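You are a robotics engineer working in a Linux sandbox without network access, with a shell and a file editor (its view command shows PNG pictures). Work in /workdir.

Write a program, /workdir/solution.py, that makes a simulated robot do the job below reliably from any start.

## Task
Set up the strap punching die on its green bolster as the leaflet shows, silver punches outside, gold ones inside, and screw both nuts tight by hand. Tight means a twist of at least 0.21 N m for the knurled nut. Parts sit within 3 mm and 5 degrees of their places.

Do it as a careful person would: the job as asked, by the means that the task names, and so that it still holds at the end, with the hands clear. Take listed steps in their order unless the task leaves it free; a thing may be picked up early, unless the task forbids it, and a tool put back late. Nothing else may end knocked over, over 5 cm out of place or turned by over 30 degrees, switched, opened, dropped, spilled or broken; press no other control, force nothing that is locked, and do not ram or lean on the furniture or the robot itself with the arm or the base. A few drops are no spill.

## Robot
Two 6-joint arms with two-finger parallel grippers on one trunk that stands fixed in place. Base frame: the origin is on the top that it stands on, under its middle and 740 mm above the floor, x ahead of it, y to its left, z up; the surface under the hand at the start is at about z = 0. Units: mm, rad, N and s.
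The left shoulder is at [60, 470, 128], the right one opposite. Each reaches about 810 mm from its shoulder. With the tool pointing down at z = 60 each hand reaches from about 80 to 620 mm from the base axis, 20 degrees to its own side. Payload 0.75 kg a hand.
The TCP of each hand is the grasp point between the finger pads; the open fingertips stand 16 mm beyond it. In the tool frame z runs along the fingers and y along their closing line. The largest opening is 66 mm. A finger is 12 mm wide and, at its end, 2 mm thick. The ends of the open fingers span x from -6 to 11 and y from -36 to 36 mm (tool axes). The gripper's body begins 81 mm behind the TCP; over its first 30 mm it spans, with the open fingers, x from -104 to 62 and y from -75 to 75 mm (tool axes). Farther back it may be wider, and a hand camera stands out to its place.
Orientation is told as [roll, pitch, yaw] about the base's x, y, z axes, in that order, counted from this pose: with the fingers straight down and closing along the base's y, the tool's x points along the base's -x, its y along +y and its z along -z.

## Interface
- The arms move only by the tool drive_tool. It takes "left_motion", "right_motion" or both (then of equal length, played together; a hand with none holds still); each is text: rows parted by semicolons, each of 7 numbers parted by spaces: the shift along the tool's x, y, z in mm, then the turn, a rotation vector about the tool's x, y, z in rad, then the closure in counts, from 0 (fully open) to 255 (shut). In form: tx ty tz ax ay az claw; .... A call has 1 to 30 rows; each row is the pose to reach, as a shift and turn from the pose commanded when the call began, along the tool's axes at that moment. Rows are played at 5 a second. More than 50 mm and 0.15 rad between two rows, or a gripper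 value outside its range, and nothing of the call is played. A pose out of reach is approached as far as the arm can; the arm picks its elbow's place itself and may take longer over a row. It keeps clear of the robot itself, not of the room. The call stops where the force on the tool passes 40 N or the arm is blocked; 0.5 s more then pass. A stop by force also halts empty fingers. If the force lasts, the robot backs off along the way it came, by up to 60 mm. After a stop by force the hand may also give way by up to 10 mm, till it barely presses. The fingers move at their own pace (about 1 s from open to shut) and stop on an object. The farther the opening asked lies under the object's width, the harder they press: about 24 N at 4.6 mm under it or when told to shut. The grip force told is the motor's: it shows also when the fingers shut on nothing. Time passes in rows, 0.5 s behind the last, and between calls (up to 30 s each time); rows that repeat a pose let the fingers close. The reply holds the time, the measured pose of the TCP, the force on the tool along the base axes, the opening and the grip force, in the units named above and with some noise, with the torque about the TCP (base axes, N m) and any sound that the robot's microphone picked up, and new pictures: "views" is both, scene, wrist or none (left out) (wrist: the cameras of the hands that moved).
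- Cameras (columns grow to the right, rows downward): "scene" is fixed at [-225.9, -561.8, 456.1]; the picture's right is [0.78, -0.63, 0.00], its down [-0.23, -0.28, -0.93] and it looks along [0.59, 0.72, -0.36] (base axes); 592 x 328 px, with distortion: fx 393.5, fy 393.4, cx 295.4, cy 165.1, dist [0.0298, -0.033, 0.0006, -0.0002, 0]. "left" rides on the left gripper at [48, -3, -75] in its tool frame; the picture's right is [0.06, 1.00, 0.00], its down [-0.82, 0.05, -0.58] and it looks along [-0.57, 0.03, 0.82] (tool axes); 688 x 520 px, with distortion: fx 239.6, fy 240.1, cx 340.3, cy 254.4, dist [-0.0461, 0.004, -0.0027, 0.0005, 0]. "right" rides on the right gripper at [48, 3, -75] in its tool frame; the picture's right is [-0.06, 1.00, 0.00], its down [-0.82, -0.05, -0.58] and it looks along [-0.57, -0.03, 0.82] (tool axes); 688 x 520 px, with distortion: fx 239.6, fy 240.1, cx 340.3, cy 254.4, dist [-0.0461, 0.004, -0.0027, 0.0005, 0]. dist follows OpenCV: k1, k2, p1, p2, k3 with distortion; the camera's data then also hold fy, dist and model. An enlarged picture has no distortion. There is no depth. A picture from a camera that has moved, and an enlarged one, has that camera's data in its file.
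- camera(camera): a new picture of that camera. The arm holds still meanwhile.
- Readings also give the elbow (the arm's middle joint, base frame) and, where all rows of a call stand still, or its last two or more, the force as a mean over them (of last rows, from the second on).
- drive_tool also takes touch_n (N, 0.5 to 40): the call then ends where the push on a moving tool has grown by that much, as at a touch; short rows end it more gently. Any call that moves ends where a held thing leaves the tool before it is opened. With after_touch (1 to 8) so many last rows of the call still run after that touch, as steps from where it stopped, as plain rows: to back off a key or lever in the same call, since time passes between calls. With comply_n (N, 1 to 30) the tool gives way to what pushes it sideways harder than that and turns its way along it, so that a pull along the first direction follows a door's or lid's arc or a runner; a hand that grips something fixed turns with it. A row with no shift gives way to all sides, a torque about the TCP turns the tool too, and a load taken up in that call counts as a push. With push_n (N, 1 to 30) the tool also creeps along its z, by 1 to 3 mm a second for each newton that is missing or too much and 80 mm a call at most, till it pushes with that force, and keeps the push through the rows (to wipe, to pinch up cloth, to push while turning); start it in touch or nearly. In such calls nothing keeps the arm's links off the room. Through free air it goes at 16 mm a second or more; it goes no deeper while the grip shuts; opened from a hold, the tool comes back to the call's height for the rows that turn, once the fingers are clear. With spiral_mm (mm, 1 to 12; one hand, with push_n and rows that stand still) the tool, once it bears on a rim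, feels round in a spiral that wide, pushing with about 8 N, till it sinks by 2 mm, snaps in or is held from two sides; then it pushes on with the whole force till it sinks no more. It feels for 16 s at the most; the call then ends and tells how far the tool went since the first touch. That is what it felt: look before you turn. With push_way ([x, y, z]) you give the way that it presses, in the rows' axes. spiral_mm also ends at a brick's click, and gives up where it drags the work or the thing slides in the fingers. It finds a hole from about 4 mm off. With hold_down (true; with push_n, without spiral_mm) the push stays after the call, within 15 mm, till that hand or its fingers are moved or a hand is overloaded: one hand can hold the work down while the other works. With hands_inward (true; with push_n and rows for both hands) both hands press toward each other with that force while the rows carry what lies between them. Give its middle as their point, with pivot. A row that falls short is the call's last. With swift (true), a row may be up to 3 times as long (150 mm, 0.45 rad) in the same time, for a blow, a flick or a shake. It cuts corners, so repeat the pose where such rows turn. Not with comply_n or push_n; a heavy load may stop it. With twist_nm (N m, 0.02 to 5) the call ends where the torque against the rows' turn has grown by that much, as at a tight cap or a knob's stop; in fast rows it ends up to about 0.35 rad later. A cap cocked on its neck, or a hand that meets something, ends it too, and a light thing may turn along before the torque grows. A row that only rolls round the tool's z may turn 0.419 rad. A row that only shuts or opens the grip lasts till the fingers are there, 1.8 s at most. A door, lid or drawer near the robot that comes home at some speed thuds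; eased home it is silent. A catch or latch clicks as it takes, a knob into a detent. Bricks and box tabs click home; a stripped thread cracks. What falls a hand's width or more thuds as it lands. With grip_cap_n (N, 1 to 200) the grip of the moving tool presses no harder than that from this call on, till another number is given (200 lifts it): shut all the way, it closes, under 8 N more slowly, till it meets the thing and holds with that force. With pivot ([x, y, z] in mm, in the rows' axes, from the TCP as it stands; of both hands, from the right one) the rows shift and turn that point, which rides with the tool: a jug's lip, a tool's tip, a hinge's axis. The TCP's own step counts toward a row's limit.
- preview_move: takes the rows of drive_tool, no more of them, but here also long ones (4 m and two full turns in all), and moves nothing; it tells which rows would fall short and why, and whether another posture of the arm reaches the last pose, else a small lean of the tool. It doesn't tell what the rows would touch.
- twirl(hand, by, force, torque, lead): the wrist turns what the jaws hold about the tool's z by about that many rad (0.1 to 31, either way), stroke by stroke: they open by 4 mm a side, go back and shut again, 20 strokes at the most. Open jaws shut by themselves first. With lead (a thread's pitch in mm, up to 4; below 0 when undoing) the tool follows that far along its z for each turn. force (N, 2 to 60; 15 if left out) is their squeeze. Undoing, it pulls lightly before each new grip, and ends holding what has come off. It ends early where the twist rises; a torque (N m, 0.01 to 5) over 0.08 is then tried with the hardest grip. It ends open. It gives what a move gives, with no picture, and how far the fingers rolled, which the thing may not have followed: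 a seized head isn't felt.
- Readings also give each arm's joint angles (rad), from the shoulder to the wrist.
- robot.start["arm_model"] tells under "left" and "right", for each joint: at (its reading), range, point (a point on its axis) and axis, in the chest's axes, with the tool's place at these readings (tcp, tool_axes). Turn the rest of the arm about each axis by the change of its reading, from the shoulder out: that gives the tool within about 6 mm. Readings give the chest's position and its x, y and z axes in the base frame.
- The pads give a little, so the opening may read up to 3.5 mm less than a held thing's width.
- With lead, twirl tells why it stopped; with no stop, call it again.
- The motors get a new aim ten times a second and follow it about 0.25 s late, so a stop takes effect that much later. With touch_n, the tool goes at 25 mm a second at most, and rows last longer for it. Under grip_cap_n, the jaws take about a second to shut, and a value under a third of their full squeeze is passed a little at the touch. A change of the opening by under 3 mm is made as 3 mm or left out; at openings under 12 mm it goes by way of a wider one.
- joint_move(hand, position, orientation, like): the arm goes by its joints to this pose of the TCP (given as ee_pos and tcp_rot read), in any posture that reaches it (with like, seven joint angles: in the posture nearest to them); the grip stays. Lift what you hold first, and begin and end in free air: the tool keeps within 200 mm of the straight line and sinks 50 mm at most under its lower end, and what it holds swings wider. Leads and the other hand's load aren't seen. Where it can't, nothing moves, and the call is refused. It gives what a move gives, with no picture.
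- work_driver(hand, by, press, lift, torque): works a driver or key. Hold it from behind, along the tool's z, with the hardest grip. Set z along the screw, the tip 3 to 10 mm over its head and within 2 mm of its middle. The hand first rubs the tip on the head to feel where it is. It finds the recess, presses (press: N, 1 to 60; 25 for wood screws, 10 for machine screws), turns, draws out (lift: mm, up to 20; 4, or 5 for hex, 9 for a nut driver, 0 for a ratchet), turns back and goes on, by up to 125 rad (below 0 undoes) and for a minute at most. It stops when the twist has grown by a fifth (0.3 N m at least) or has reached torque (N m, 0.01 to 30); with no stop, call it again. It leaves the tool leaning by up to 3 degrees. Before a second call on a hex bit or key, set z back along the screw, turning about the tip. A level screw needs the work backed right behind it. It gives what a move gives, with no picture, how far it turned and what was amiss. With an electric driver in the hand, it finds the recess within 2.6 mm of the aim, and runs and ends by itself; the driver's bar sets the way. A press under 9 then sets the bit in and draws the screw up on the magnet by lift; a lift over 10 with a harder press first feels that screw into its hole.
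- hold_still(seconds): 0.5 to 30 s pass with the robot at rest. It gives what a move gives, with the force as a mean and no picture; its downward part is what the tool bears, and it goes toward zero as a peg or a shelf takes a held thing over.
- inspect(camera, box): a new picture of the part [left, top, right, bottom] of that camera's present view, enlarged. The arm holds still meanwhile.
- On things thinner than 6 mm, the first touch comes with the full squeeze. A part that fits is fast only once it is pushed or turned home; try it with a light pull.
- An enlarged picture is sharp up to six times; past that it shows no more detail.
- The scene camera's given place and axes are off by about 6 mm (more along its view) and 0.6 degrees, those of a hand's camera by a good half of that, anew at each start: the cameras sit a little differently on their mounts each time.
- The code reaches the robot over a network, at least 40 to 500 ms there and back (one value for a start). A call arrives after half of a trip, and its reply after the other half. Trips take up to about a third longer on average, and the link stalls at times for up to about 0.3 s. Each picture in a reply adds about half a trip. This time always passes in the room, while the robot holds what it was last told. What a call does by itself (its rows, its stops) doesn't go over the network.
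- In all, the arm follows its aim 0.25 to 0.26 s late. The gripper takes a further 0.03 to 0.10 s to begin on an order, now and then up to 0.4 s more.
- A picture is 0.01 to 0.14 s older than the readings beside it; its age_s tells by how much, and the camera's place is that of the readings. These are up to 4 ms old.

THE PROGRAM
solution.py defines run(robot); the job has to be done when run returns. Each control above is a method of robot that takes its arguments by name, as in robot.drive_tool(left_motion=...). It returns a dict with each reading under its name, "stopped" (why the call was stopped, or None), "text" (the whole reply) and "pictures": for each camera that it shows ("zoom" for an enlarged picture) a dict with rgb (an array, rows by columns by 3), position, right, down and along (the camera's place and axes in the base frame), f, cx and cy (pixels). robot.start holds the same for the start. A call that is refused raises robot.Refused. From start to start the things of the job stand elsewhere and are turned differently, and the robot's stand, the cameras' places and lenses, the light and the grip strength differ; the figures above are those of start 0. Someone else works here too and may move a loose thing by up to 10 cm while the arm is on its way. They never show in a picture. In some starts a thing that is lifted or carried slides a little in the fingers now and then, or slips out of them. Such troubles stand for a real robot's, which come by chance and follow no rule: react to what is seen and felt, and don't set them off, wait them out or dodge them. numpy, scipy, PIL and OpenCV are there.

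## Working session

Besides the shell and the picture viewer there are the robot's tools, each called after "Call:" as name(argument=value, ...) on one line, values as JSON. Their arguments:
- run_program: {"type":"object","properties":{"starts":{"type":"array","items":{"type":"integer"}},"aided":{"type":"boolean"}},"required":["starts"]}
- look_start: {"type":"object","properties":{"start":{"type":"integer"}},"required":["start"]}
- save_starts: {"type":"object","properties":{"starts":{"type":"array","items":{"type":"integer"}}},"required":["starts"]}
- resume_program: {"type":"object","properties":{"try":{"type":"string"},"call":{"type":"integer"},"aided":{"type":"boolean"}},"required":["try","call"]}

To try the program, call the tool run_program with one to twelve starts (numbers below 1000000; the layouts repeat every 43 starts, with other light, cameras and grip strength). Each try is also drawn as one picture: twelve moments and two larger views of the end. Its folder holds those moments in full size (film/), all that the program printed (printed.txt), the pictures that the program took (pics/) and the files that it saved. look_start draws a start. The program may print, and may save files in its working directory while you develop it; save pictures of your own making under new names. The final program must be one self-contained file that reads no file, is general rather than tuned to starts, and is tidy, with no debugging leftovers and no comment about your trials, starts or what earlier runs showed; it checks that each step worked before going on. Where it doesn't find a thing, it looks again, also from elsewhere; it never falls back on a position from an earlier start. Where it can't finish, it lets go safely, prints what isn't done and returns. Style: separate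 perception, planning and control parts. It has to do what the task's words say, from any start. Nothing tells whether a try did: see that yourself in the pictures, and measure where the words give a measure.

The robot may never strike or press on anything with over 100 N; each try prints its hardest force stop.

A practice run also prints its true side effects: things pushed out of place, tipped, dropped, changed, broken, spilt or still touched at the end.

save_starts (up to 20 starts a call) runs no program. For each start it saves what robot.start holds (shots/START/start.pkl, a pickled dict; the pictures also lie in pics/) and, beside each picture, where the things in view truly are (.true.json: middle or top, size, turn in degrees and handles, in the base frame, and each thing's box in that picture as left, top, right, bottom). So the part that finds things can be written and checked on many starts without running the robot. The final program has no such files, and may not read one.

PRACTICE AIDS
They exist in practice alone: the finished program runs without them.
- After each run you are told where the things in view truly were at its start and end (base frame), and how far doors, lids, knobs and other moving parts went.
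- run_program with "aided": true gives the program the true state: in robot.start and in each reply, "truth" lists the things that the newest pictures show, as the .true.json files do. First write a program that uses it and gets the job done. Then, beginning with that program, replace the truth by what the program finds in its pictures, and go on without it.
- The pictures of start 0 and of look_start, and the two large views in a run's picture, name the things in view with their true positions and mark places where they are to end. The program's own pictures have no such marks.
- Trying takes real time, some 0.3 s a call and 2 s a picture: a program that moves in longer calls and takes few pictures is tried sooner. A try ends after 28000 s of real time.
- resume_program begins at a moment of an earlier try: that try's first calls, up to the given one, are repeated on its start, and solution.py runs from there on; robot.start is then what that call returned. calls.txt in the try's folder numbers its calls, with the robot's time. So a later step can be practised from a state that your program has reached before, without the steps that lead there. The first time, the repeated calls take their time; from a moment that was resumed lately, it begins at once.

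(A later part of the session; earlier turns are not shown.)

```bash
cd /workdir && cat src/g_control.py src/d_colour.py
```

```text
# ======================================================================================
# Control
# ======================================================================================


class Setback(Exception):
    """A step did not work out as planned."""


def eased(count):
    share = np.arange(1, count + 1) / count
    return share * share * (3 - 2 * share)


def between(start, end, share):
    step = to_six(inv(start) @ end)
    return start @ to_pose(step * share)


class Arm:
    """Moves one hand to true poses, making up for the joints' offsets, sag and friction."""

    SAG = np.array([0, 40, 28, 45, 28, 0]) * 1e-6
    FRICTION = np.array([2.0, 11, 8, 3.5, 4, 4.7]) * 1e-3
    SHAKE = np.array([8.0, 26, 26, 16, 16, 16]) * 1e-3
    SHOULDER = np.eye(6)[1]

    def __init__(self, robot, hand, kinematics, calibration):
        self.robot, self.hand, self.kinematics, self.calibration = robot, hand, kinematics, calibration
        self.reading = dict(robot.start)
        self.claw = 0
        self.tint = np.ones(3)
        self.bias = np.zeros(6)
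        self.command = self.aim = None

    def call(self, name, **arguments):
        try:
            reply = getattr(self.robot, name)(**arguments)
        except self.robot.Refused as refusal:
            raise Setback(f"the {self.hand} arm refused: {refusal}") from None
        self.reading.update(reply)
        return reply

    @property
    def read_tool(self):
        rotation = Rotation.from_euler("xyz", self.reading[f"{self.hand}_tcp_rot"]).as_matrix() @ TOOL_DOWN
        return pose(rotation, self.reading[f"{self.hand}_ee_pos"])

    @property
    def angles(self):
        return self.kinematics.inverse(self.read_tool) + self.calibration.offsets(self.hand)

    @property
    def tool(self):
        return self.kinematics.forward(self.angles)

    @property
    def opening(self):
        return self.reading[f"{self.hand}_grip_width"]

    @property
    def twist(self):
        """The torque that the hand exerts about its own axis, clockwise as seen from the wrist."""
        return -float(self.read_tool[:3, 2] @ self.reading[f"{self.hand}_wrist_torque"])

    def look(self, box=None):
        if box is None:
            picture = self.call("camera", camera=self.hand)["pictures"][self.hand]
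        else:
            picture = self.call("inspect", camera=self.hand, box=[int(edge) for edge in box])["pictures"]["zoom"]
        view = View(picture, self.hand, self.kinematics.inverse(self.read_tool), self.read_tool, self.opening)
        view.tint = self.tint
        return self.calibration.correct(view)

    def order_for(self, angles):
        """The pose to command so that the joints, but for friction, come to rest at these true angles."""
        lever = self.kinematics.jacobian(angles, self.kinematics.forward(angles)[:3, 3])[2]
        told = angles - self.calibration.offsets(self.hand) + self.SAG * lever + self.bias
        return self.kinematics.forward(self.kinematics.limited(told))

    def anchor(self):
        """Makes the commanded pose known again; the hand must be in free air."""
        aim = self.angles
        order = self.order_for(aim)
        self.call("joint_move", hand=self.hand, position=order[:3, 3].tolist(),
                  orientation=Rotation.from_matrix(order[:3, :3] @ TOOL_DOWN).as_euler("xyz").tolist(),
                  like=list(self.reading[f"{self.hand}_joint angles"]))
        self.aim, self.command = aim, order

    def lose_track(self):
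        """After a stop the robot takes the measured pose for the commanded one."""
        self.aim, self.command = self.angles, self.read_tool

    def rows(self, orders):
        steps = (to_six(inv(self.command) @ order) for order in orders)
        return ";".join(" ".join(f"{value:.5f}" for value in step) + f" {self.claw}" for step in steps)

    def play(self, orders, **options):
        for start in range(0, len(orders), 20):
            batch = orders[start:start + 20]
            reply = self.call("drive_tool", **{f"{self.hand}_motion": self.rows(batch)}, views="none", **options)
            self.command = batch[-1]
            if reply["stopped"] or "out of reach" in reply["text"] or norm((self.read_tool - self.command)[:3, 3]) > 50:
                self.lose_track()
                raise Setback(f"the {self.hand} arm did not arrive: {reply['stopped'] or 'it fell short'}")

    def follow(self, path):
        """Moves through true joint angles, each joint led by its friction the way it is going."""
        steps = np.diff([self.aim, *path], axis=0)
        lead, orders = np.zeros(6), []
        for angles, step in zip(path, steps):
            lead = np.clip(lead + 3 * step, -self.FRICTION, self.FRICTION)
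            orders.append(self.order_for(angles + lead))
        self.aim = path[-1]
        self.play(orders)

    def line(self, start, end, speed):
        """Joint angles along a straight line, at most so many mm a row apart."""
        step = to_six(inv(start) @ end)
        count = int(np.ceil(1.5 * max(norm(step[:3]) / speed, norm(step[3:]) / 0.1, 1)))
        return [self.kinematics.inverse(between(start, end, share)) for share in eased(count)]

    def sweep(self, start, end):
        """Joint angles on the direct way between two postures."""
        tools = [self.kinematics.forward(start + share * (end - start)) for share in np.linspace(0, 1, 9)]
        steps = np.array([to_six(inv(a) @ b) for a, b in zip(tools, tools[1:])])
        count = int(np.ceil(12 * max(norm(steps[:, :3], axis=1).max() / 38, norm(steps[:, 3:], axis=1).max() / 0.12, 0.1)))
        return [start + share * (end - start) for share in eased(count)]

    def within_reach(self, tool):
        """The pose, drawn in toward the shoulder as far as is needed."""
        wrist = self.kinematics.wrist(tool)
        excess = norm(wrist[:2]) - np.sqrt(max(MAX_REACH ** 2 - wrist[2] ** 2, 1e4))
        return shifted(tool, -max(excess, 0) * unit(wrist * (1, 1, 0)))

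    def glide(self, tool, speed=20.0):
        self.follow(self.line(self.kinematics.forward(self.aim), self.within_reach(tool), speed))

    def travel(self, goal, heights=None, load=None):
        """Up, across at the lowest height that is clear for the hand and the points of its load, and down."""
        start, goal = self.kinematics.forward(self.aim), self.within_reach(goal)
        hull = np.vstack([gripper_points(FULL_OPENING)] + ([] if load is None else [load]))
        lowest = max(start[2, 3], goal[2, 3])
        for level in np.arange(lowest, max(lowest + 1, 330), 12):
            ends = [self.within_reach(shifted(tool, EZ * (level - tool[2, 3]))) for tool in (start, goal)]
            across = self.sweep(*(self.kinematics.inverse(end) for end in ends))
            if heights is None or all(heights.lets_pass(apply(self.kinematics.forward(angles), hull) - 12 * EZ)
                                      for angles in across):
                break
        up, down = (self.line(a, b, 30) if norm(a[:3, 3] - b[:3, 3]) > 0.5 else []
                    for a, b in ((start, ends[0]), (ends[1], goal)))
        self.follow(up + across + down)

    def steady(self, angles=None, size=1.0):
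        """Eases the joints out of their friction with a dying wiggle, and learns from where they come to rest."""
        self.aim = self.aim if angles is None else angles
        shares = np.linspace(1, 0.12, 13) * (-1.0) ** np.arange(13)
        self.play([self.order_for(self.aim + share * size * self.SHAKE) for share in np.r_[0.5, -shares, 0]])

    def learn(self, gain=0.6):
        self.bias = np.clip(self.bias + gain * (self.aim - self.angles), -0.03, 0.03)

    def settle(self, tolerance=1.5):
        for _ in range(3):
            self.steady()
            miss = self.kinematics.forward(self.aim)[:3, 3] - self.tool[:3, 3]
            self.learn()
            if norm(miss * (1, 1, 0.5)) < tolerance:
                break

    def raised(self, angles, height):
        """The posture with the shoulder alone turned, so that the tool comes up by about this much."""
        lever = self.kinematics.jacobian(angles, self.kinematics.forward(angles)[:3, 3])[2, 1]
        return angles + self.SHOULDER * height / lever

    def dip(self, depth):
        """Lowers the tool by the shoulder alone, which leaves the other joints where they have settled."""
        self.follow([self.raised(self.aim, -depth * share) for share in np.linspace(0.2, 1, 5)])

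    def roll_to(self, angle, step=0.4, **options):
        """Turns the wrist's last joint alone; tells why it was stopped, if it was."""
        change = angle - self.aim[5]
        steps = np.linspace(0, change, min(int(abs(change) / step) + 2, 31))[1:]
        rows = ";".join(f"0 0 0 0 0 {each:.4f} {self.claw}" for each in steps)
        reply = self.call("drive_tool", **{f"{self.hand}_motion": rows}, views="none", **options)
        self.command = self.command @ flat(0, 0, change)
        self.aim = np.r_[self.aim[:5], angle]
        if reply["stopped"]:
            self.aim[5], self.command = self.angles[5], self.read_tool
            self.play([self.order_for(self.aim)])
        return reply["stopped"]

    def set_opening(self, width):
        self.claw = int(np.clip(round(255 * (1 - width / FULL_OPENING)), 0, 255))

    def move_fingers(self, width):
        self.set_opening(width)
        self.play([self.command] * 3)


class Hands:
    """Lets one arm work while the other stands aside."""

    def __init__(self, arms, scene):
        self.arms, self.scene, self.working = arms, scene, None

    def park(self, arm):
        arm.set_opening(FULL_OPENING)
        arm.travel(pose(tool_rotation(0), (260, 440 * SIDES[HANDS.index(arm.hand)], 260)), self.scene.heights())

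    def use(self, hand):
        if self.working and self.working.hand != hand:
            self.park(self.working)
        self.working = self.arms[hand]
        return self.working

    def go(self, hand, tool):
        """Brings an open hand to a pose."""
        arm = self.use(hand)
        arm.set_opening(FULL_OPENING)
        arm.travel(tool, self.scene.heights())
        return arm
# ======================================================================================
# Perception: colours, and finding things on the table
# ======================================================================================

TABLE_X, TABLE_Y = (-20.0, 600.0), (-620.0, 620.0)


def table_grid(x_range, y_range, z, cell):
    xs, ys = np.arange(*x_range, cell), np.arange(*y_range, cell)
    return np.stack(np.meshgrid(xs, ys, [z], indexing="ij"), -1)[:, :, 0]


def table_tint(views):
    """The table's colour as one camera renders it, scaled to a mean of 1."""
    grid = table_grid((60, 480), (-560, 560), 0, 8)
    colours = np.vstack([sample(view.rgb, view.project(grid))[view.shows(grid)] for view in views]) + 1.0
    tints = colours / colours.mean(1, keepdims=True)
    tint = np.median(tints, 0)
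    for width in (0.1, 0.05):
        tint = np.median(tints[norm(tints - tint, axis=1) < width], 0)
    return tint


def ramp(values, low, high):
    return np.clip((values - low) / (high - low), 0, 1)


class Colours:
    """For each colour name, how much each pixel of a view has it, from 0 to 1."""

    def __init__(self, view, tint):
        image = cv2.GaussianBlur(view.rgb.astype(np.float32), (0, 0), 0.7) / tint.astype(np.float32)
        hue, _, value = cv2.split(cv2.cvtColor(image, cv2.COLOR_RGB2HSV))
        vivid = (value - image.min(-1)) / (value + 12)
        light = np.log(image.mean(-1) + 4)
        glare = ramp(view.rgb.max(-1).astype(np.float32), 240, 250) * ramp(vivid, 0.4, 0.3)
        plain = np.maximum(ramp(vivid, 0.2, 0.12), glare)
        lighter = light - self.table_light(view, light, vivid < 0.08)
        sparkle = cv2.GaussianBlur(np.abs(light - cv2.GaussianBlur(light, (0, 0), 3)), (0, 0), 2)

        def hues(low, high):
            return ramp(np.abs(wrap(hue - (low + high) / 2, 360)), (high - low) / 2 + 3, (high - low) / 2 - 3)

        maps = {
            "green": hues(130, 185) * ramp(vivid, 0.1, 0.18),
            "blue": hues(195, 245) * ramp(vivid, 0.2, 0.35),
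            "red": hues(-20, 14) * ramp(vivid, 0.25, 0.4),
            "wood": hues(17, 40) * ramp(vivid, 0.2, 0.3),
            "gold": np.maximum(hues(33, 66) * ramp(vivid, 0.25, 0.4), 0.6 * glare),
            "white": plain * ramp(lighter, 0.08, 0.22),
            "black": ramp(vivid, 0.3, 0.2) * ramp(lighter, -0.2, -0.45),
            "light": ramp(lighter, -1.4, 0.3),
            "steel": plain * ramp(sparkle, 0.025, 0.1),
            "plain": plain,
            "glare": glare,
            "table": ramp(vivid, 0.16, 0.1) * ramp(lighter, -0.6, -0.4) * ramp(lighter, 0.25, 0.15),
        }
        self.maps = {name: np.rint(255 * shares).astype(np.uint8) for name, shares in maps.items()}

    def share(self, colour, pixels):
        return sample(self.maps[colour], pixels) / 255

    @staticmethod
    def table_light(view, light, grey):
        """The bare table's brightness across the picture, bridged over whatever lies on it."""
        small, grey = light[::6, ::6], grey[::6, ::6]
        grid = table_grid((0, 500), (-620, 620), 0, 5)
        columns, rows = np.rint(view.project(grid)[view.shows(grid)] / 6).astype(int).T
        on_table = np.zeros(small.shape, np.uint8)
        on_table[np.minimum(rows, len(small) - 1), np.minimum(columns, small.shape[1] - 1)] = 1
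        usable = (cv2.morphologyEx(on_table, cv2.MORPH_CLOSE, np.ones((5, 5))) > 0) & grey & (small > 4)
        level = np.full_like(small, np.median(small[usable]) if usable.any() else 5)
        for width, blur in ((0.25, 16), (0.18, 10), (0.14, 8)):
            weights = (usable & (np.abs(small - level) < width)).astype(np.float32)
            level = ((cv2.GaussianBlur(small * weights, (0, 0), blur) + 1e-3 * level)
                     / (cv2.GaussianBlur(weights, (0, 0), blur) + 1e-3))
        return cv2.resize(level, light.shape[::-1])


def colour_plan(views, colour, grid):
    """A colour's share at level points, over all views, the steep and near ones counting most; and which are seen."""
    total, weights = np.zeros(grid.shape[:2]), np.zeros(grid.shape[:2])
    for view in views:
        sight = view.camera[:3, 3] - grid
        weight = view.shows(grid) * (sight[..., 2] / norm(sight, axis=-1)) ** 6 / np.sum(sight ** 2, -1)
        total += weight * view.colours.share(colour, view.project(grid))
        weights += weight
    return (total / (weights + 1e-15)).astype(np.float32), (weights > 0).astype(np.float32)


def plan_matches(views, kind, count, x_range=TABLE_X, y_range=TABLE_Y, base=0.0, is_free=None):
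    """Level poses at which a patch of the kind's colour and plan shows, the best first, with their scores."""
    body = kind.body
    cell = 1.5 if kind is NUT else 2.0 if kind.is_round else 3.0
    size = np.ceil((np.hypot(body.half_x + abs(body.x), body.half_y) + 20) / cell) * cell
    height = body.top if kind in (NUT, BOLSTER) else (body.bottom + body.top) / 2
    grid = table_grid(np.add(x_range, (-size, size)), np.add(y_range, (-size, size)), base + height, cell)
    colour, seen = colour_plan(views, kind.colour, grid)
    patch = table_grid((-size, size + cell / 2), (-size, size + cell / 2), 0, cell)

    def share(values, mask):
        mask = mask.astype(np.float32) / mask.sum()
        part = cv2.filter2D(seen, -1, mask)
        return cv2.filter2D(values, -1, mask) / np.maximum(part, 1e-3), part

    scores, yaws = [], [0.0] if kind.is_round else np.radians(np.arange(-90, 90, 4))
    for yaw in yaws:
        local = apply(flat(0, 0, -yaw), patch)
        distance = body.plan_distance(local)
        holes = np.zeros(distance.shape, bool)
        for hole in kind.holes:
            holes |= (hole.plan_distance(local) < -1) & (hole.bottom == 0)
        gap = 3 + 0.2 * (body.top - body.bottom)
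        inside, visible = share(colour, (distance < -1) & ~holes)
        score = inside - share(colour, holes if kind is NUT else (distance > gap) & (distance < gap + 8))[0]
        if kind is NUT:
            score = 1.5 * score * share(colour_plan(views, "plain", grid)[0], distance < -1)[0] ** 3
        scores.append(score * ramp(visible, 0.3, 0.9))
    best, which, matches = np.max(scores, 0), np.argmax(scores, 0), []
    if is_free:
        best *= is_free(grid)
    border = int(size / cell)
    best[:border], best[-border:], best[:, :border], best[:, -border:] = 0, 0, 0, 0
    for _ in range(count):
        index = np.unravel_index(np.argmax(best), best.shape)
        if best[index] < 0.2:
            break
        frame = flat(*grid[index][:2], yaws[which[index]], base)
        matches.append((float(best[index]), frame))
        best[body.plan_distance(apply(inv(frame), grid)) < body.half_x] = 0
    return matches


def best_views(views, thing, count):
    """The views that show most of a thing, the nearest first."""
    points = apply(thing.pose, thing.kind.body.outline(thing.kind.body.top)[0])
    worth = [view.shows(points).mean() ** 3 * view.focal[0] / norm(view.camera[:3, 3] - points.mean(0)) ** 2
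             for view in views]
    return [views[i] for i in np.argsort(worth)[::-1][:count] if worth[i] > 0.25 * max(worth) > 0]


def find_things(views, kind, count, known, is_free):
    """Upright things of a kind that show on the table by colour, plan and edges, the surest first."""
    found = []
    for score, frame in plan_matches(views, kind, count + 5, is_free=is_free):
        thing = Thing(kind, frame)
        if any(overlap(thing, other) for other in known):
            continue
        fits = [fit_thing(view, thing, level_spread(thing, 2.5, 0.035), known) for view in best_views(views, thing, 3)]
        if fits:
            thing.pose = max(fits, key=lambda fit: fit.found).pose
            found.append((np.sqrt(min(score, 0.8) / 0.8) * np.mean([fit.support for fit in fits]), thing))
    found.sort(key=lambda pair: -pair[0])
    trace("found", kind=kind.name, scores=[(round(float(score), 2), *map(int, thing.position[:2])) for score, thing in found[:count + 2]])
    return [thing for score, thing in found[:count] if score > (0.3 if kind is NUT else 0.53)]


def overlap(thing, other):
    """Whether the middle of a thing lies within another."""
    return bool(other.kind.body.contains(apply(inv(other.pose), thing.middle), 0.5))


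def body_colour(views, thing, colour):
    """How much of a colour a thing's body shows, glare left aside."""
    total = weight = 0.0
    for view in views:
        points = apply(thing.pose, surface_points(thing.kind.body, 2.0)[None] * (0.6, 0.6, 1))
        pixels = view.project(points)
        usable = view.shows(points) * (1 - view.colours.share("glare", pixels))
        total += np.sum(usable * view.colours.share(colour, pixels))
        weight += usable.sum()
    return total / (weight + 1e-6)


def colour_match(views, thing):
    """From 0 to 1; bare steel mirrors what is round it and only has to be not gold."""
    if thing.kind in (SILVER_PUNCH, NUT):
        return ramp(body_colour(views, thing, "gold"), 0.6, 0.2)
    return ramp(body_colour(views, thing, "plain" if thing.kind is PAD else thing.kind.colour), 0.2, 0.6)


def least_clarity(kind):
    """How plainly a part's edges have to show for it to count as being there."""
    return {PAD: 0.42, PLATE: 0.5, GOLD_PUNCH: 0.22, SILVER_PUNCH: 0.22}.get(kind, 0.3)


def stand_contents(views, stand, kinds):
    """Deals the wanted pegs and punches to the stand's holes by the colour and shape of the heads that show."""
    def support(near, thing):
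        return sum(fit_thing(view, thing, level_spread(stand, 1.5), [stand]).support for view in near) / 4

    things, scores = [], []
    for x, y in STAND_HOLES:
        options = {kind: Thing(kind, stand.pose @ flat(x, y, 0, depth_in_stand(kind))) for kind in (PEG, *PUNCHES)}
        near = best_views(views, options[GOLD_PUNCH], 4)
        shapes = {kind: support(near, thing) for kind, thing in options.items()}
        empty = support(near, Thing(EMPTY_HOLE, stand.pose @ flat(x, y)))
        trace("slot", empty=empty, shapes=np.array(list(shapes.values())), gold=colour_match(near, options[GOLD_PUNCH]), at=options[PEG].position)
        if max(shapes.values()) > max(empty - 0.15, 0.4):
            things.append([options[kind] for kind in kinds])
            scores.append([shapes[kind] + colour_match(near, options[kind]) for kind in kinds])
    dealt = linear_sum_assignment(np.reshape(scores, (len(things), len(kinds))), maximize=True)
    return [things[hole][column] for hole, column in zip(*dealt)]


def take_inventory(views, wanted, known, is_free):
    """Finds the stand with what hangs in it, and the wanted parts that stand upright on the table."""
    found = [Thing(STAND, block.pose) for block in find_things(views, replace(STAND, holes=()), 1, known, is_free)]
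    if found:
        found += stand_contents(views, found[0], [kind for kind in wanted if kind.has_shank])
    for kind in (PLATE, PAD, BAR, SPRING, BUSH, NUT):
        if kind in wanted:
            found += find_things(views, kind, wanted.count(kind), known + found, is_free)
    return found


def stray_places(views, kind, known, is_free):
    """Spots on the table or on top of other things where a patch of a part's size and colour shows."""
    if not kind.is_round:
        return [frame for _, frame in plan_matches(views, kind, 4, is_free=is_free)]
    height = tipped(kind, np.pi / 2)[2, 3]
    on_side = Kind(kind.name, "steel" if kind is NUT else kind.colour, (rod(2 * kind.body.radius, height - 5, height + 5),))
    tops = [thing for thing in known if not thing.kind.is_round]

    def over(thing, points):
        return thing.kind.body.plan_distance(apply(inv(thing.pose), points)) < 0

    def on_table(points):
        return is_free(points) & ~np.any([over(top, points) for top in tops], 0)

    matches = []
    for shape in (kind, on_side):
        matches += plan_matches(views, shape, 8, is_free=on_table)
        for top in tops:
            corners = thing_points(top, 10.0)
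            matches += plan_matches(views, shape, 6 if top.kind is STAND else 2, *zip(corners.min(0)[:2], corners.max(0)[:2]),
                                    top.position[2] + top.kind.body.top, functools.partial(over, top))
    places = []
    for _, frame in sorted(matches, key=lambda match: -match[0]):
        if all(norm(frame[:3, 3] - place[:3, 3]) > 6 for place in places):
            places.append(frame)
    return places


def clarity_in(views, thing, others):
    """How plainly a thing's edges show in the views that should show it best."""
    fits = [fit_thing(view, thing, level_spread(thing, 1.2, 0.03, 1), others) for view in best_views(views, thing, 3)]
    return sum(fit.clarity for fit in fits) / max(len(fits), 1)


def best_guess(views, kind, guesses, others):
    """The part in the guessed pose that fits the views best, and how plainly it shows."""
    def fitted(guess):
        thing = Thing(kind, guess)
        spread = level_spread(thing, 3, 0.15) if kind.is_round else level_spread(thing, 4, 0.04, 4, 0.04)
        return [fit_thing(view, thing, spread, others) for view in best_views(views, thing, 1)]

    fits = sorted((fit for guess in guesses for fit in fitted(guess)), key=lambda fit: -fit.clarity)
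    parts = [Thing(kind, fit.pose) for fit in fits[:3 + len(fits) // 10]]
    return max(((clarity_in(views, part, others) * (0.4 + 0.6 * colour_match(views, part)), part) for part in parts),
               key=lambda pair: pair[0], default=(0.0, None))


def stray_leads(views, first_views, kind, known, is_free):
    """Places where a part may have come to lie, each as the poses that it may have; what is new there comes first."""
    finds = []
    for place in stray_places(views, kind, known, is_free):
        guesses = [place @ resting for resting in resting_poses(kind)]
        clarity, part = best_guess(views, kind, guesses, known)
        if clarity > 0.18 and not any(overlap(part, other) for other in known):
            finds.append((clarity - 0.8 * clarity_in(first_views, part, known), part, guesses))
            trace("lead", clarity=float(clarity), new=float(finds[-1][0]), at=part.middle.round(), tilt=np.degrees(tilt_of(part.pose)))
    leads = {}
    for _, part, guesses in sorted(finds, key=lambda find: -find[0]):
        first = next((other for other in leads if norm(other.middle - part.middle) < 30), part)
        leads.setdefault(first, []).extend([part.pose, *guesses])
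    return list(leads.values())


def distinct(finds):
    """Of (clarity, part) pairs, the plainest first, those whose parts are not just a plainer one found again."""
    kept = []
    for clarity, part in sorted(finds, key=lambda find: -find[0]):
        axis = apply(part.pose, np.linspace(0, EZ * part.kind.body.top, 12))
        if not any(solid.contains(apply(inv(other.pose), axis), 1).any() for _, other in kept for solid in other.kind.solids):
            kept.append((clarity, part))
    return kept


def poses_like(part):
    """A part's pose, and the other ways that it might rest in the same place."""
    place = flat(*part.middle[:2], yaw_of(part.pose), thing_points(part, 4.0)[:, 2].min())
    return [part.pose] + [place @ resting for resting in resting_poses(part.kind)]
```

```bash
cd /workdir && cat dev/harness.py dev/sum.py dev/sh.py dev/dv.py dev/ed.py dev/build.py dev/t15.py
```

```text
import zlib,glob,pickle,time,traceback,os
np.set_printoptions(precision=2,suppress=True,linewidth=200)
DEV=dict(n=0,job=None,clock=0,truth={})
def _dots(v,things,others):
    k=2;im=cv2.resize(np.ascontiguousarray(v.rgb[...,::-1]).astype(np.uint8),None,fx=k,fy=k,interpolation=cv2.INTER_CUBIC);eye=v.camera[:3,3]
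    for t in things:
        P=apply(t.pose,kind_edges(t.kind,apply(inv(t.pose),eye)).points);P=P[v.shows(P)]
        if len(P): P=P[in_sight(P,eye,list(things)+[o for o in others if norm(o.position-t.position)>6 or o.kind is not t.kind])]
        for u in v.project(P): cv2.circle(im,tuple(int(a) for a in ((u+.5)*k-.5)*16),12,(255,0,255),-1,cv2.LINE_AA,4)
    return im
def _vd(v): return {a:b for a,b in v.__dict__.items() if a!='colours'}
def _td(ts): return [(t.kind.name,t.pose.copy()) for t in ts]
def trace(tag,view=None,things=(),others=(),views=None,**k):
    DEV['n']+=1;n=DEV['n']
    f=lambda x:'%.2f'%x if isinstance(x,float) else str(x)
    with open('trace.txt','a') as o: o.write('%d c%d t%.0f %s '%(n,DEV.get('calls',0),DEV['clock'],tag)+' '.join(a+'='+f(b) for a,b in k.items())+'\n')
    if view is not None:
        pickle.dump(dict(view=_vd(view),things=_td(things),others=_td(others),all=_td(DEV['job'].scene.things),k=k),open('dbg_%03d_%s.pkl'%(n,tag),'wb'))
    if views is not None: pickle.dump(dict(views=[_vd(v) for v in views],all=_td(DEV['job'].scene.things),values=DEV['job'].scout.calibration.values,bg=DEV['job'].scene.background),open('dbg_%03d_%s.pkl'%(n,tag),'wb'))
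    if tag=='plan':
        j=DEV['job'];sc=j.scene;st=dict(things=_td(sc.things),bg=sc.background,fx=sc.fixtures,values=j.scout.calibration.values,working=j.hands.working.hand,seats=[sc.things.index(s.part) if s.part in sc.things else None for s in sc.seats],arms={h:{a:getattr(x,a) for a in('claw','tint','bias','command','aim')} for h,x in j.hands.arms.items()},start={a:b for a,b in DEV['start'].items() if a!='pictures'})
        open('state_%d.pkl'%DEV.get('calls',0),'wb').write(zlib.compress(pickle.dumps(st),1))
class Spy:
    def __init__(s,r): s.r=r;s.start=r.start;s.Refused=r.Refused
    def __getattr__(s,n):
        def f(**k):
            DEV['calls']=DEV.get('calls',0)+1
            r=getattr(s.r,n)(**k);DEV['clock']=r.get('clock',DEV['clock'])
            with open('replies.txt','a') as o: o.write('== %d %s %s\n%s\n'%(DEV['calls'],n,{a:(b if len(str(b))<80 else '..') for a,b in k.items()},r['text'][:1500]))
            return r
        return f
KINDS={k.name:k for k in(BOLSTER,STAND,PAD,PLATE,BAR,BUSH,SPRING,NUT,PEG,GOLD_PUNCH,SILVER_PUNCH)}
def _mv(x): v=View.__new__(View);v.__dict__.update(x);return v
def restore(robot,path,first=None):
    st=pickle.loads(zlib.decompress(open(path,'rb').read()));spy=Spy(robot);spy.start=DEV['start']={**st['start'],**robot.start,'arm_model':st['start']['arm_model']};j=DEV['job']=Job(spy);DEV['calls']=int(path.split('_')[-1][:-4]);sc=j.scene
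    sc.things=[Thing(KINDS[n],p) for n,p in st['things']];sc.bolster.pose=sc.things[0].pose;sc.things[0]=sc.bolster;sc.background=st['bg'];sc.fixtures=st['fx'];j.scout.calibration.values=st['values'];j.hands.working=j.hands.arms[st['working']]
    for s,i in zip(sc.seats,st['seats']): s.part=None if i is None else sc.things[i]
    for h,x in j.hands.arms.items(): x.__dict__.update(st['arms'][h])
    j.scout.first_views=[_mv(x) for x in pickle.load(open(sorted(glob.glob((first or os.path.dirname(path))+'/dbg_*_survey.pkl'))[0],'rb'))['views']]
    return j
def run(robot):
    t0=time.time()
    try:
        if RESUME: restore(robot,RESUME).assemble()
        else: DEV['start']=robot.start;DEV['job']=Job(Spy(robot));DEV['job'].run()
    except Exception as e: print(repr(e) if isinstance(e,Setback) else traceback.format_exc()[-500:])
    import resource;print('real %.0f s, cpu %.0f s, %d MB'%(time.time()-t0,time.process_time(),resource.getrusage(0).ru_maxrss/1024))
RESUME=None
Job.MOST_SETBACKS=5
import sys,re
# compact summary of a trace: one line per plan
for d in sys.argv[1:]:
    print('==',d);line=''
    for l in open('/workdir/runs/%s/trace.txt'%d):
        p=l.split();tag=p[3];g=lambda k:re.search(k+r'=(\[[^\]]*\]|\S+)',l).group(1)
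        v=lambda k:[float(x) for x in g(k).strip('[]').replace(',',' ').split()]
        if tag=='plan':
            if line: print(line)
            line='%s %s %s %s c%s'%(p[0],p[2],re.search(r'kind=\S+ (\S+)',l).group(1),re.sub(r"[(')\s]|ight|eft",'',l.split('how=')[1]),g('cost')[:4])+(' DRAG' if 'drag=True' in l else '')+(' tilt'+g('tilts') if 'tilts=[' in l and max(v('tilts'))>20 else '')+' '
        elif tag=='pick': line+='p%.0f'%(float(g('clarity'))*9.9//1)
        elif tag=='hand': line+='h%.0f'%(float(g('support'))*9.9//1)
        elif tag=='line': line+='L'
        elif tag=='dip': line+=' d%.1f '%float(g('depth'))
        elif tag=='home': line+='H%.0f/%.0f'%(v('miss')[2],sum(x*x for x in v('force'))**.5)
        elif tag=='check': o=v('off');line+=' ck%.2f(%.1f,%.1f,%.1f)'%(float(g('clarity')),*o[:3])
        elif tag=='nut': line+=' n%.1f'%v('at')[2]
        elif tag=='stroke' and 'stopped=None' not in l: line+='!'
        elif tag=='twist': line=re.sub(r' T[-\d.]+$','',line)+' T'+g('twist')
        elif tag=='exam':
            e=' X%s@%s/%s'%(g('clarity'),g('at') if 'at=None' in l else ','.join('%.0f'%x for x in v('at')),g('tilt')[:3])
            if not line.endswith(e): line+=e
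        elif tag=='survey': line+=' S'
        elif tag=='setback': line+=' [%s:%s]'%(p[0],l.split('what=')[1].strip()[4:50])
    print(line)
# usage: sh.py rundir cols width crop(x0,y0,x1,y1|-) n1 n2 ...
exec(open('/workdir/dev/dv.py').read())
d,cols,w,crop=sys.argv[1:5];ims=[]
for n in sys.argv[5:]:
    v,ts,o,al,k=ldbg(glob.glob('runs/%s/dbg_%03d_*.pkl'%(d,int(n)))[0])
    im=show(v,ts,col=(255,0,255),others=[x for x in o if not any(x.kind is t.kind and norm(x.position-t.position)<12 for t in ts)])
    if crop!='-': a=[2*int(x) for x in crop.split(',')];im=im[a[1]:a[3],a[0]:a[2]]
    im=np.ascontiguousarray(im);cv2.putText(im,n,(5,25),0,.9,(0,255,255),2);ims.append(im)
mont(ims,int(cols),w=int(w) or None)
import sys,glob,pickle,time
sys.path.insert(0,'/workdir/dev')
for _f in sorted(glob.glob('/workdir/src/*.py')): exec(compile(open(_f).read(),_f,'exec'))
from mont import mont
np.set_printoptions(precision=2,suppress=True,linewidth=190)
def rtool(r,h): return pose(Rotation.from_euler('xyz',r[h+'_tcp_rot']).as_matrix()@TOOL_DOWN,r[h+'_ee_pos'])
def kins(s): return {h:Kinematics(s['arm_model'][h],s['chest position']) for h in HANDS}
def mkview(r,h,K,pic=None): T=rtool(r,h);return View(pic or r['pictures'][h],h,K[h].inverse(T),T,r[h+'_grip_width'])
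def logviews(path):
    log=pickle.load(open(path,'rb'));K=kins(log[0][2]);last=dict(log[0][2]);vs=[];tr={}
    for n,k,r in log:
        last.update(r)
        for t in r.get('truth',[]):
            if not any(norm(np.array(t['centre'])-o['centre'])<5 for o in tr.setdefault(t['name'],[])): tr[t['name']].append(t)
        for c,p in r.get('pictures',{}).items():
            h=k.get('camera') if c=='zoom' else c
            if h in HANDS: vs.append(mkview(last,h,K,p))
    return vs,K,tr
def dots(v,P,im=None,k=2,col=(0,0,255),r=1.0):
    if im is None: im=cv2.resize(v.rgb[...,::-1],None,fx=k,fy=k,interpolation=cv2.INTER_CUBIC)
    for u in v.project(P):
        if abs(u).max()<3000: cv2.circle(im,tuple(int(a) for a in ((u+.5)*k-.5)*16),int(r*14),col,-1,cv2.LINE_AA,4)
    return im
def show(v,things,im=None,k=2,col=(0,0,255),others=()):
    eye=v.camera[:3,3]
    for t in things:
        P=apply(t.pose,kind_edges(t.kind,apply(inv(t.pose),eye)).points);P=P[v.shows(P)];P=P[in_sight(P,eye,list(things)+list(others))];im=dots(v,P,im,k,col)
    return im
def loadcal(d):
    vs,K,tr=logviews(d+'/log.pkl');c=pickle.load(open(d+'/cal.pkl','rb'));C=Calibration(K);C.values=c['values'];[setattr(v,'tint',c['tints'][v.hand]) for v in vs];return [C.correct(v) for v in vs],C,c['tints'],tr
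PAL=dict(table=(120,120,120),white=(255,255,255),black=(90,0,90),green=(0,200,0),blue=(255,0,0),red=(0,0,255),wood=(0,80,150),gold=(0,255,255))
def classim(c):
    im=np.zeros(c.maps['red'].shape+(3,))
    for k,col in PAL.items(): m=c.maps[k][...,None]/255;im=im*(1-m)+m*col
    return im.astype(np.uint8)
KINDS={k.name:k for k in(BOLSTER,STAND,PAD,PLATE,BAR,BUSH,SPRING,NUT,PEG,GOLD_PUNCH,SILVER_PUNCH)}
def ldbg(p):
    d=pickle.load(open(p,'rb'))
    def mv(x): v=View.__new__(View);v.__dict__.update(x);return v
    T=lambda l:[Thing(KINDS[n],q) for n,q in l]
    if 'views' in d: return [mv(x) for x in d['views']],T(d['all']),d
    return mv(d['view']),T(d['things']),T(d['others']),T(d['all']),d['k']
def sub(p,a,b):
    p='/workdir/'+p;s=open(p).read();assert s.count(a)==1,(p,a,s.count(a));open(p,'w').write(s.replace(a,b))
def between(p,a,b,new):
    p='/workdir/'+p;s=open(p).read();i=s.index(a);j=s.index(b,i) if b else len(s);open(p,'w').write(s[:i]+new+s[j:])
import sys,glob
# usage: build.py [-u letters] extra files...
a=sys.argv[1:];use=None
if a and a[0]=='-u': use=a[1];a=a[2:]
fs=[f for f in sorted(glob.glob('/workdir/src/*.py')) if use is None or f.split('/')[-1][0] in use]
open('/workdir/solution.py','w').write('\n\n'.join(open(f).read() for f in fs+a))
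exec(open('/workdir/dev/dv.py').read())
# offline planner test on the dropped parts of run 016
s=pickle.load(open(glob.glob('shots/*/start.pkl')[0],'rb'));K=kins(s);P=Planner(K)
print([[np.isfinite(P.strain(h,t)) and int(np.degrees(yaw_of(t@pose(TOOL_DOWN)))) for t in P.survey_poses(h,v)] for h in HANDS for v in range(3)])
for d in sorted(glob.glob('runs/016_start*')):
    fs=sorted(glob.glob(d+'/dbg_*_survey.pkl'));v0,_,d0=ldbg(fs[0]);vs,al,dd=ldbg(fs[-1])
    sc=Scene();sc.bolster.pose=al[0].pose;sc.fixtures=fixture_heights(v0,[k.shoulder for k in K.values()]);sc.take_stock(vs)
    print(d,[t.kind.name for t in sc.things])
    for kind in (SILVER_PUNCH,PEG,GOLD_PUNCH,SPRING,BUSH,NUT):
        n=2-len(sc.loose(kind))
        if n<=0: continue
        t0=time.time();L=stray_leads(vs,v0,kind,sc.things,sc.is_free);t1=time.time()
        for g in L[:n]:
            part=Thing(kind,g[0]);sc.things.append(part);sc.map_clutter(vs);seat=[s for s in sc.seats if s.kind is kind][0];out=[];t2=time.time()
            for i in range(4):
                leg=P.route(kind,sc.source(part),seat,sc.loose(STAND),sc.heights(part))
                if leg.take is None: out.append('none');break
                out.append('%s c%.1f lean %d>%d to %s tilt %d%s'%(leg.take.hand[0],leg.cost,np.degrees(np.arccos(-leg.take.tool[2,2])),np.degrees(np.arccos(-leg.leave.tool[2,2])),leg.end.pose[:3,3].round(),np.degrees(tilt_of(leg.end.pose)),' seat' if leg.end.seat else ''))
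                if leg.end.seat is seat: break
                part.pose=leg.end.pose
            part.pose=g[0]
            print('  ',kind.name,len(L),part.middle.round(),int(np.degrees(tilt_of(g[0]))),'%.0fs %.0fs'%(t1-t0,time.time()-t2),' | '.join(out))
```

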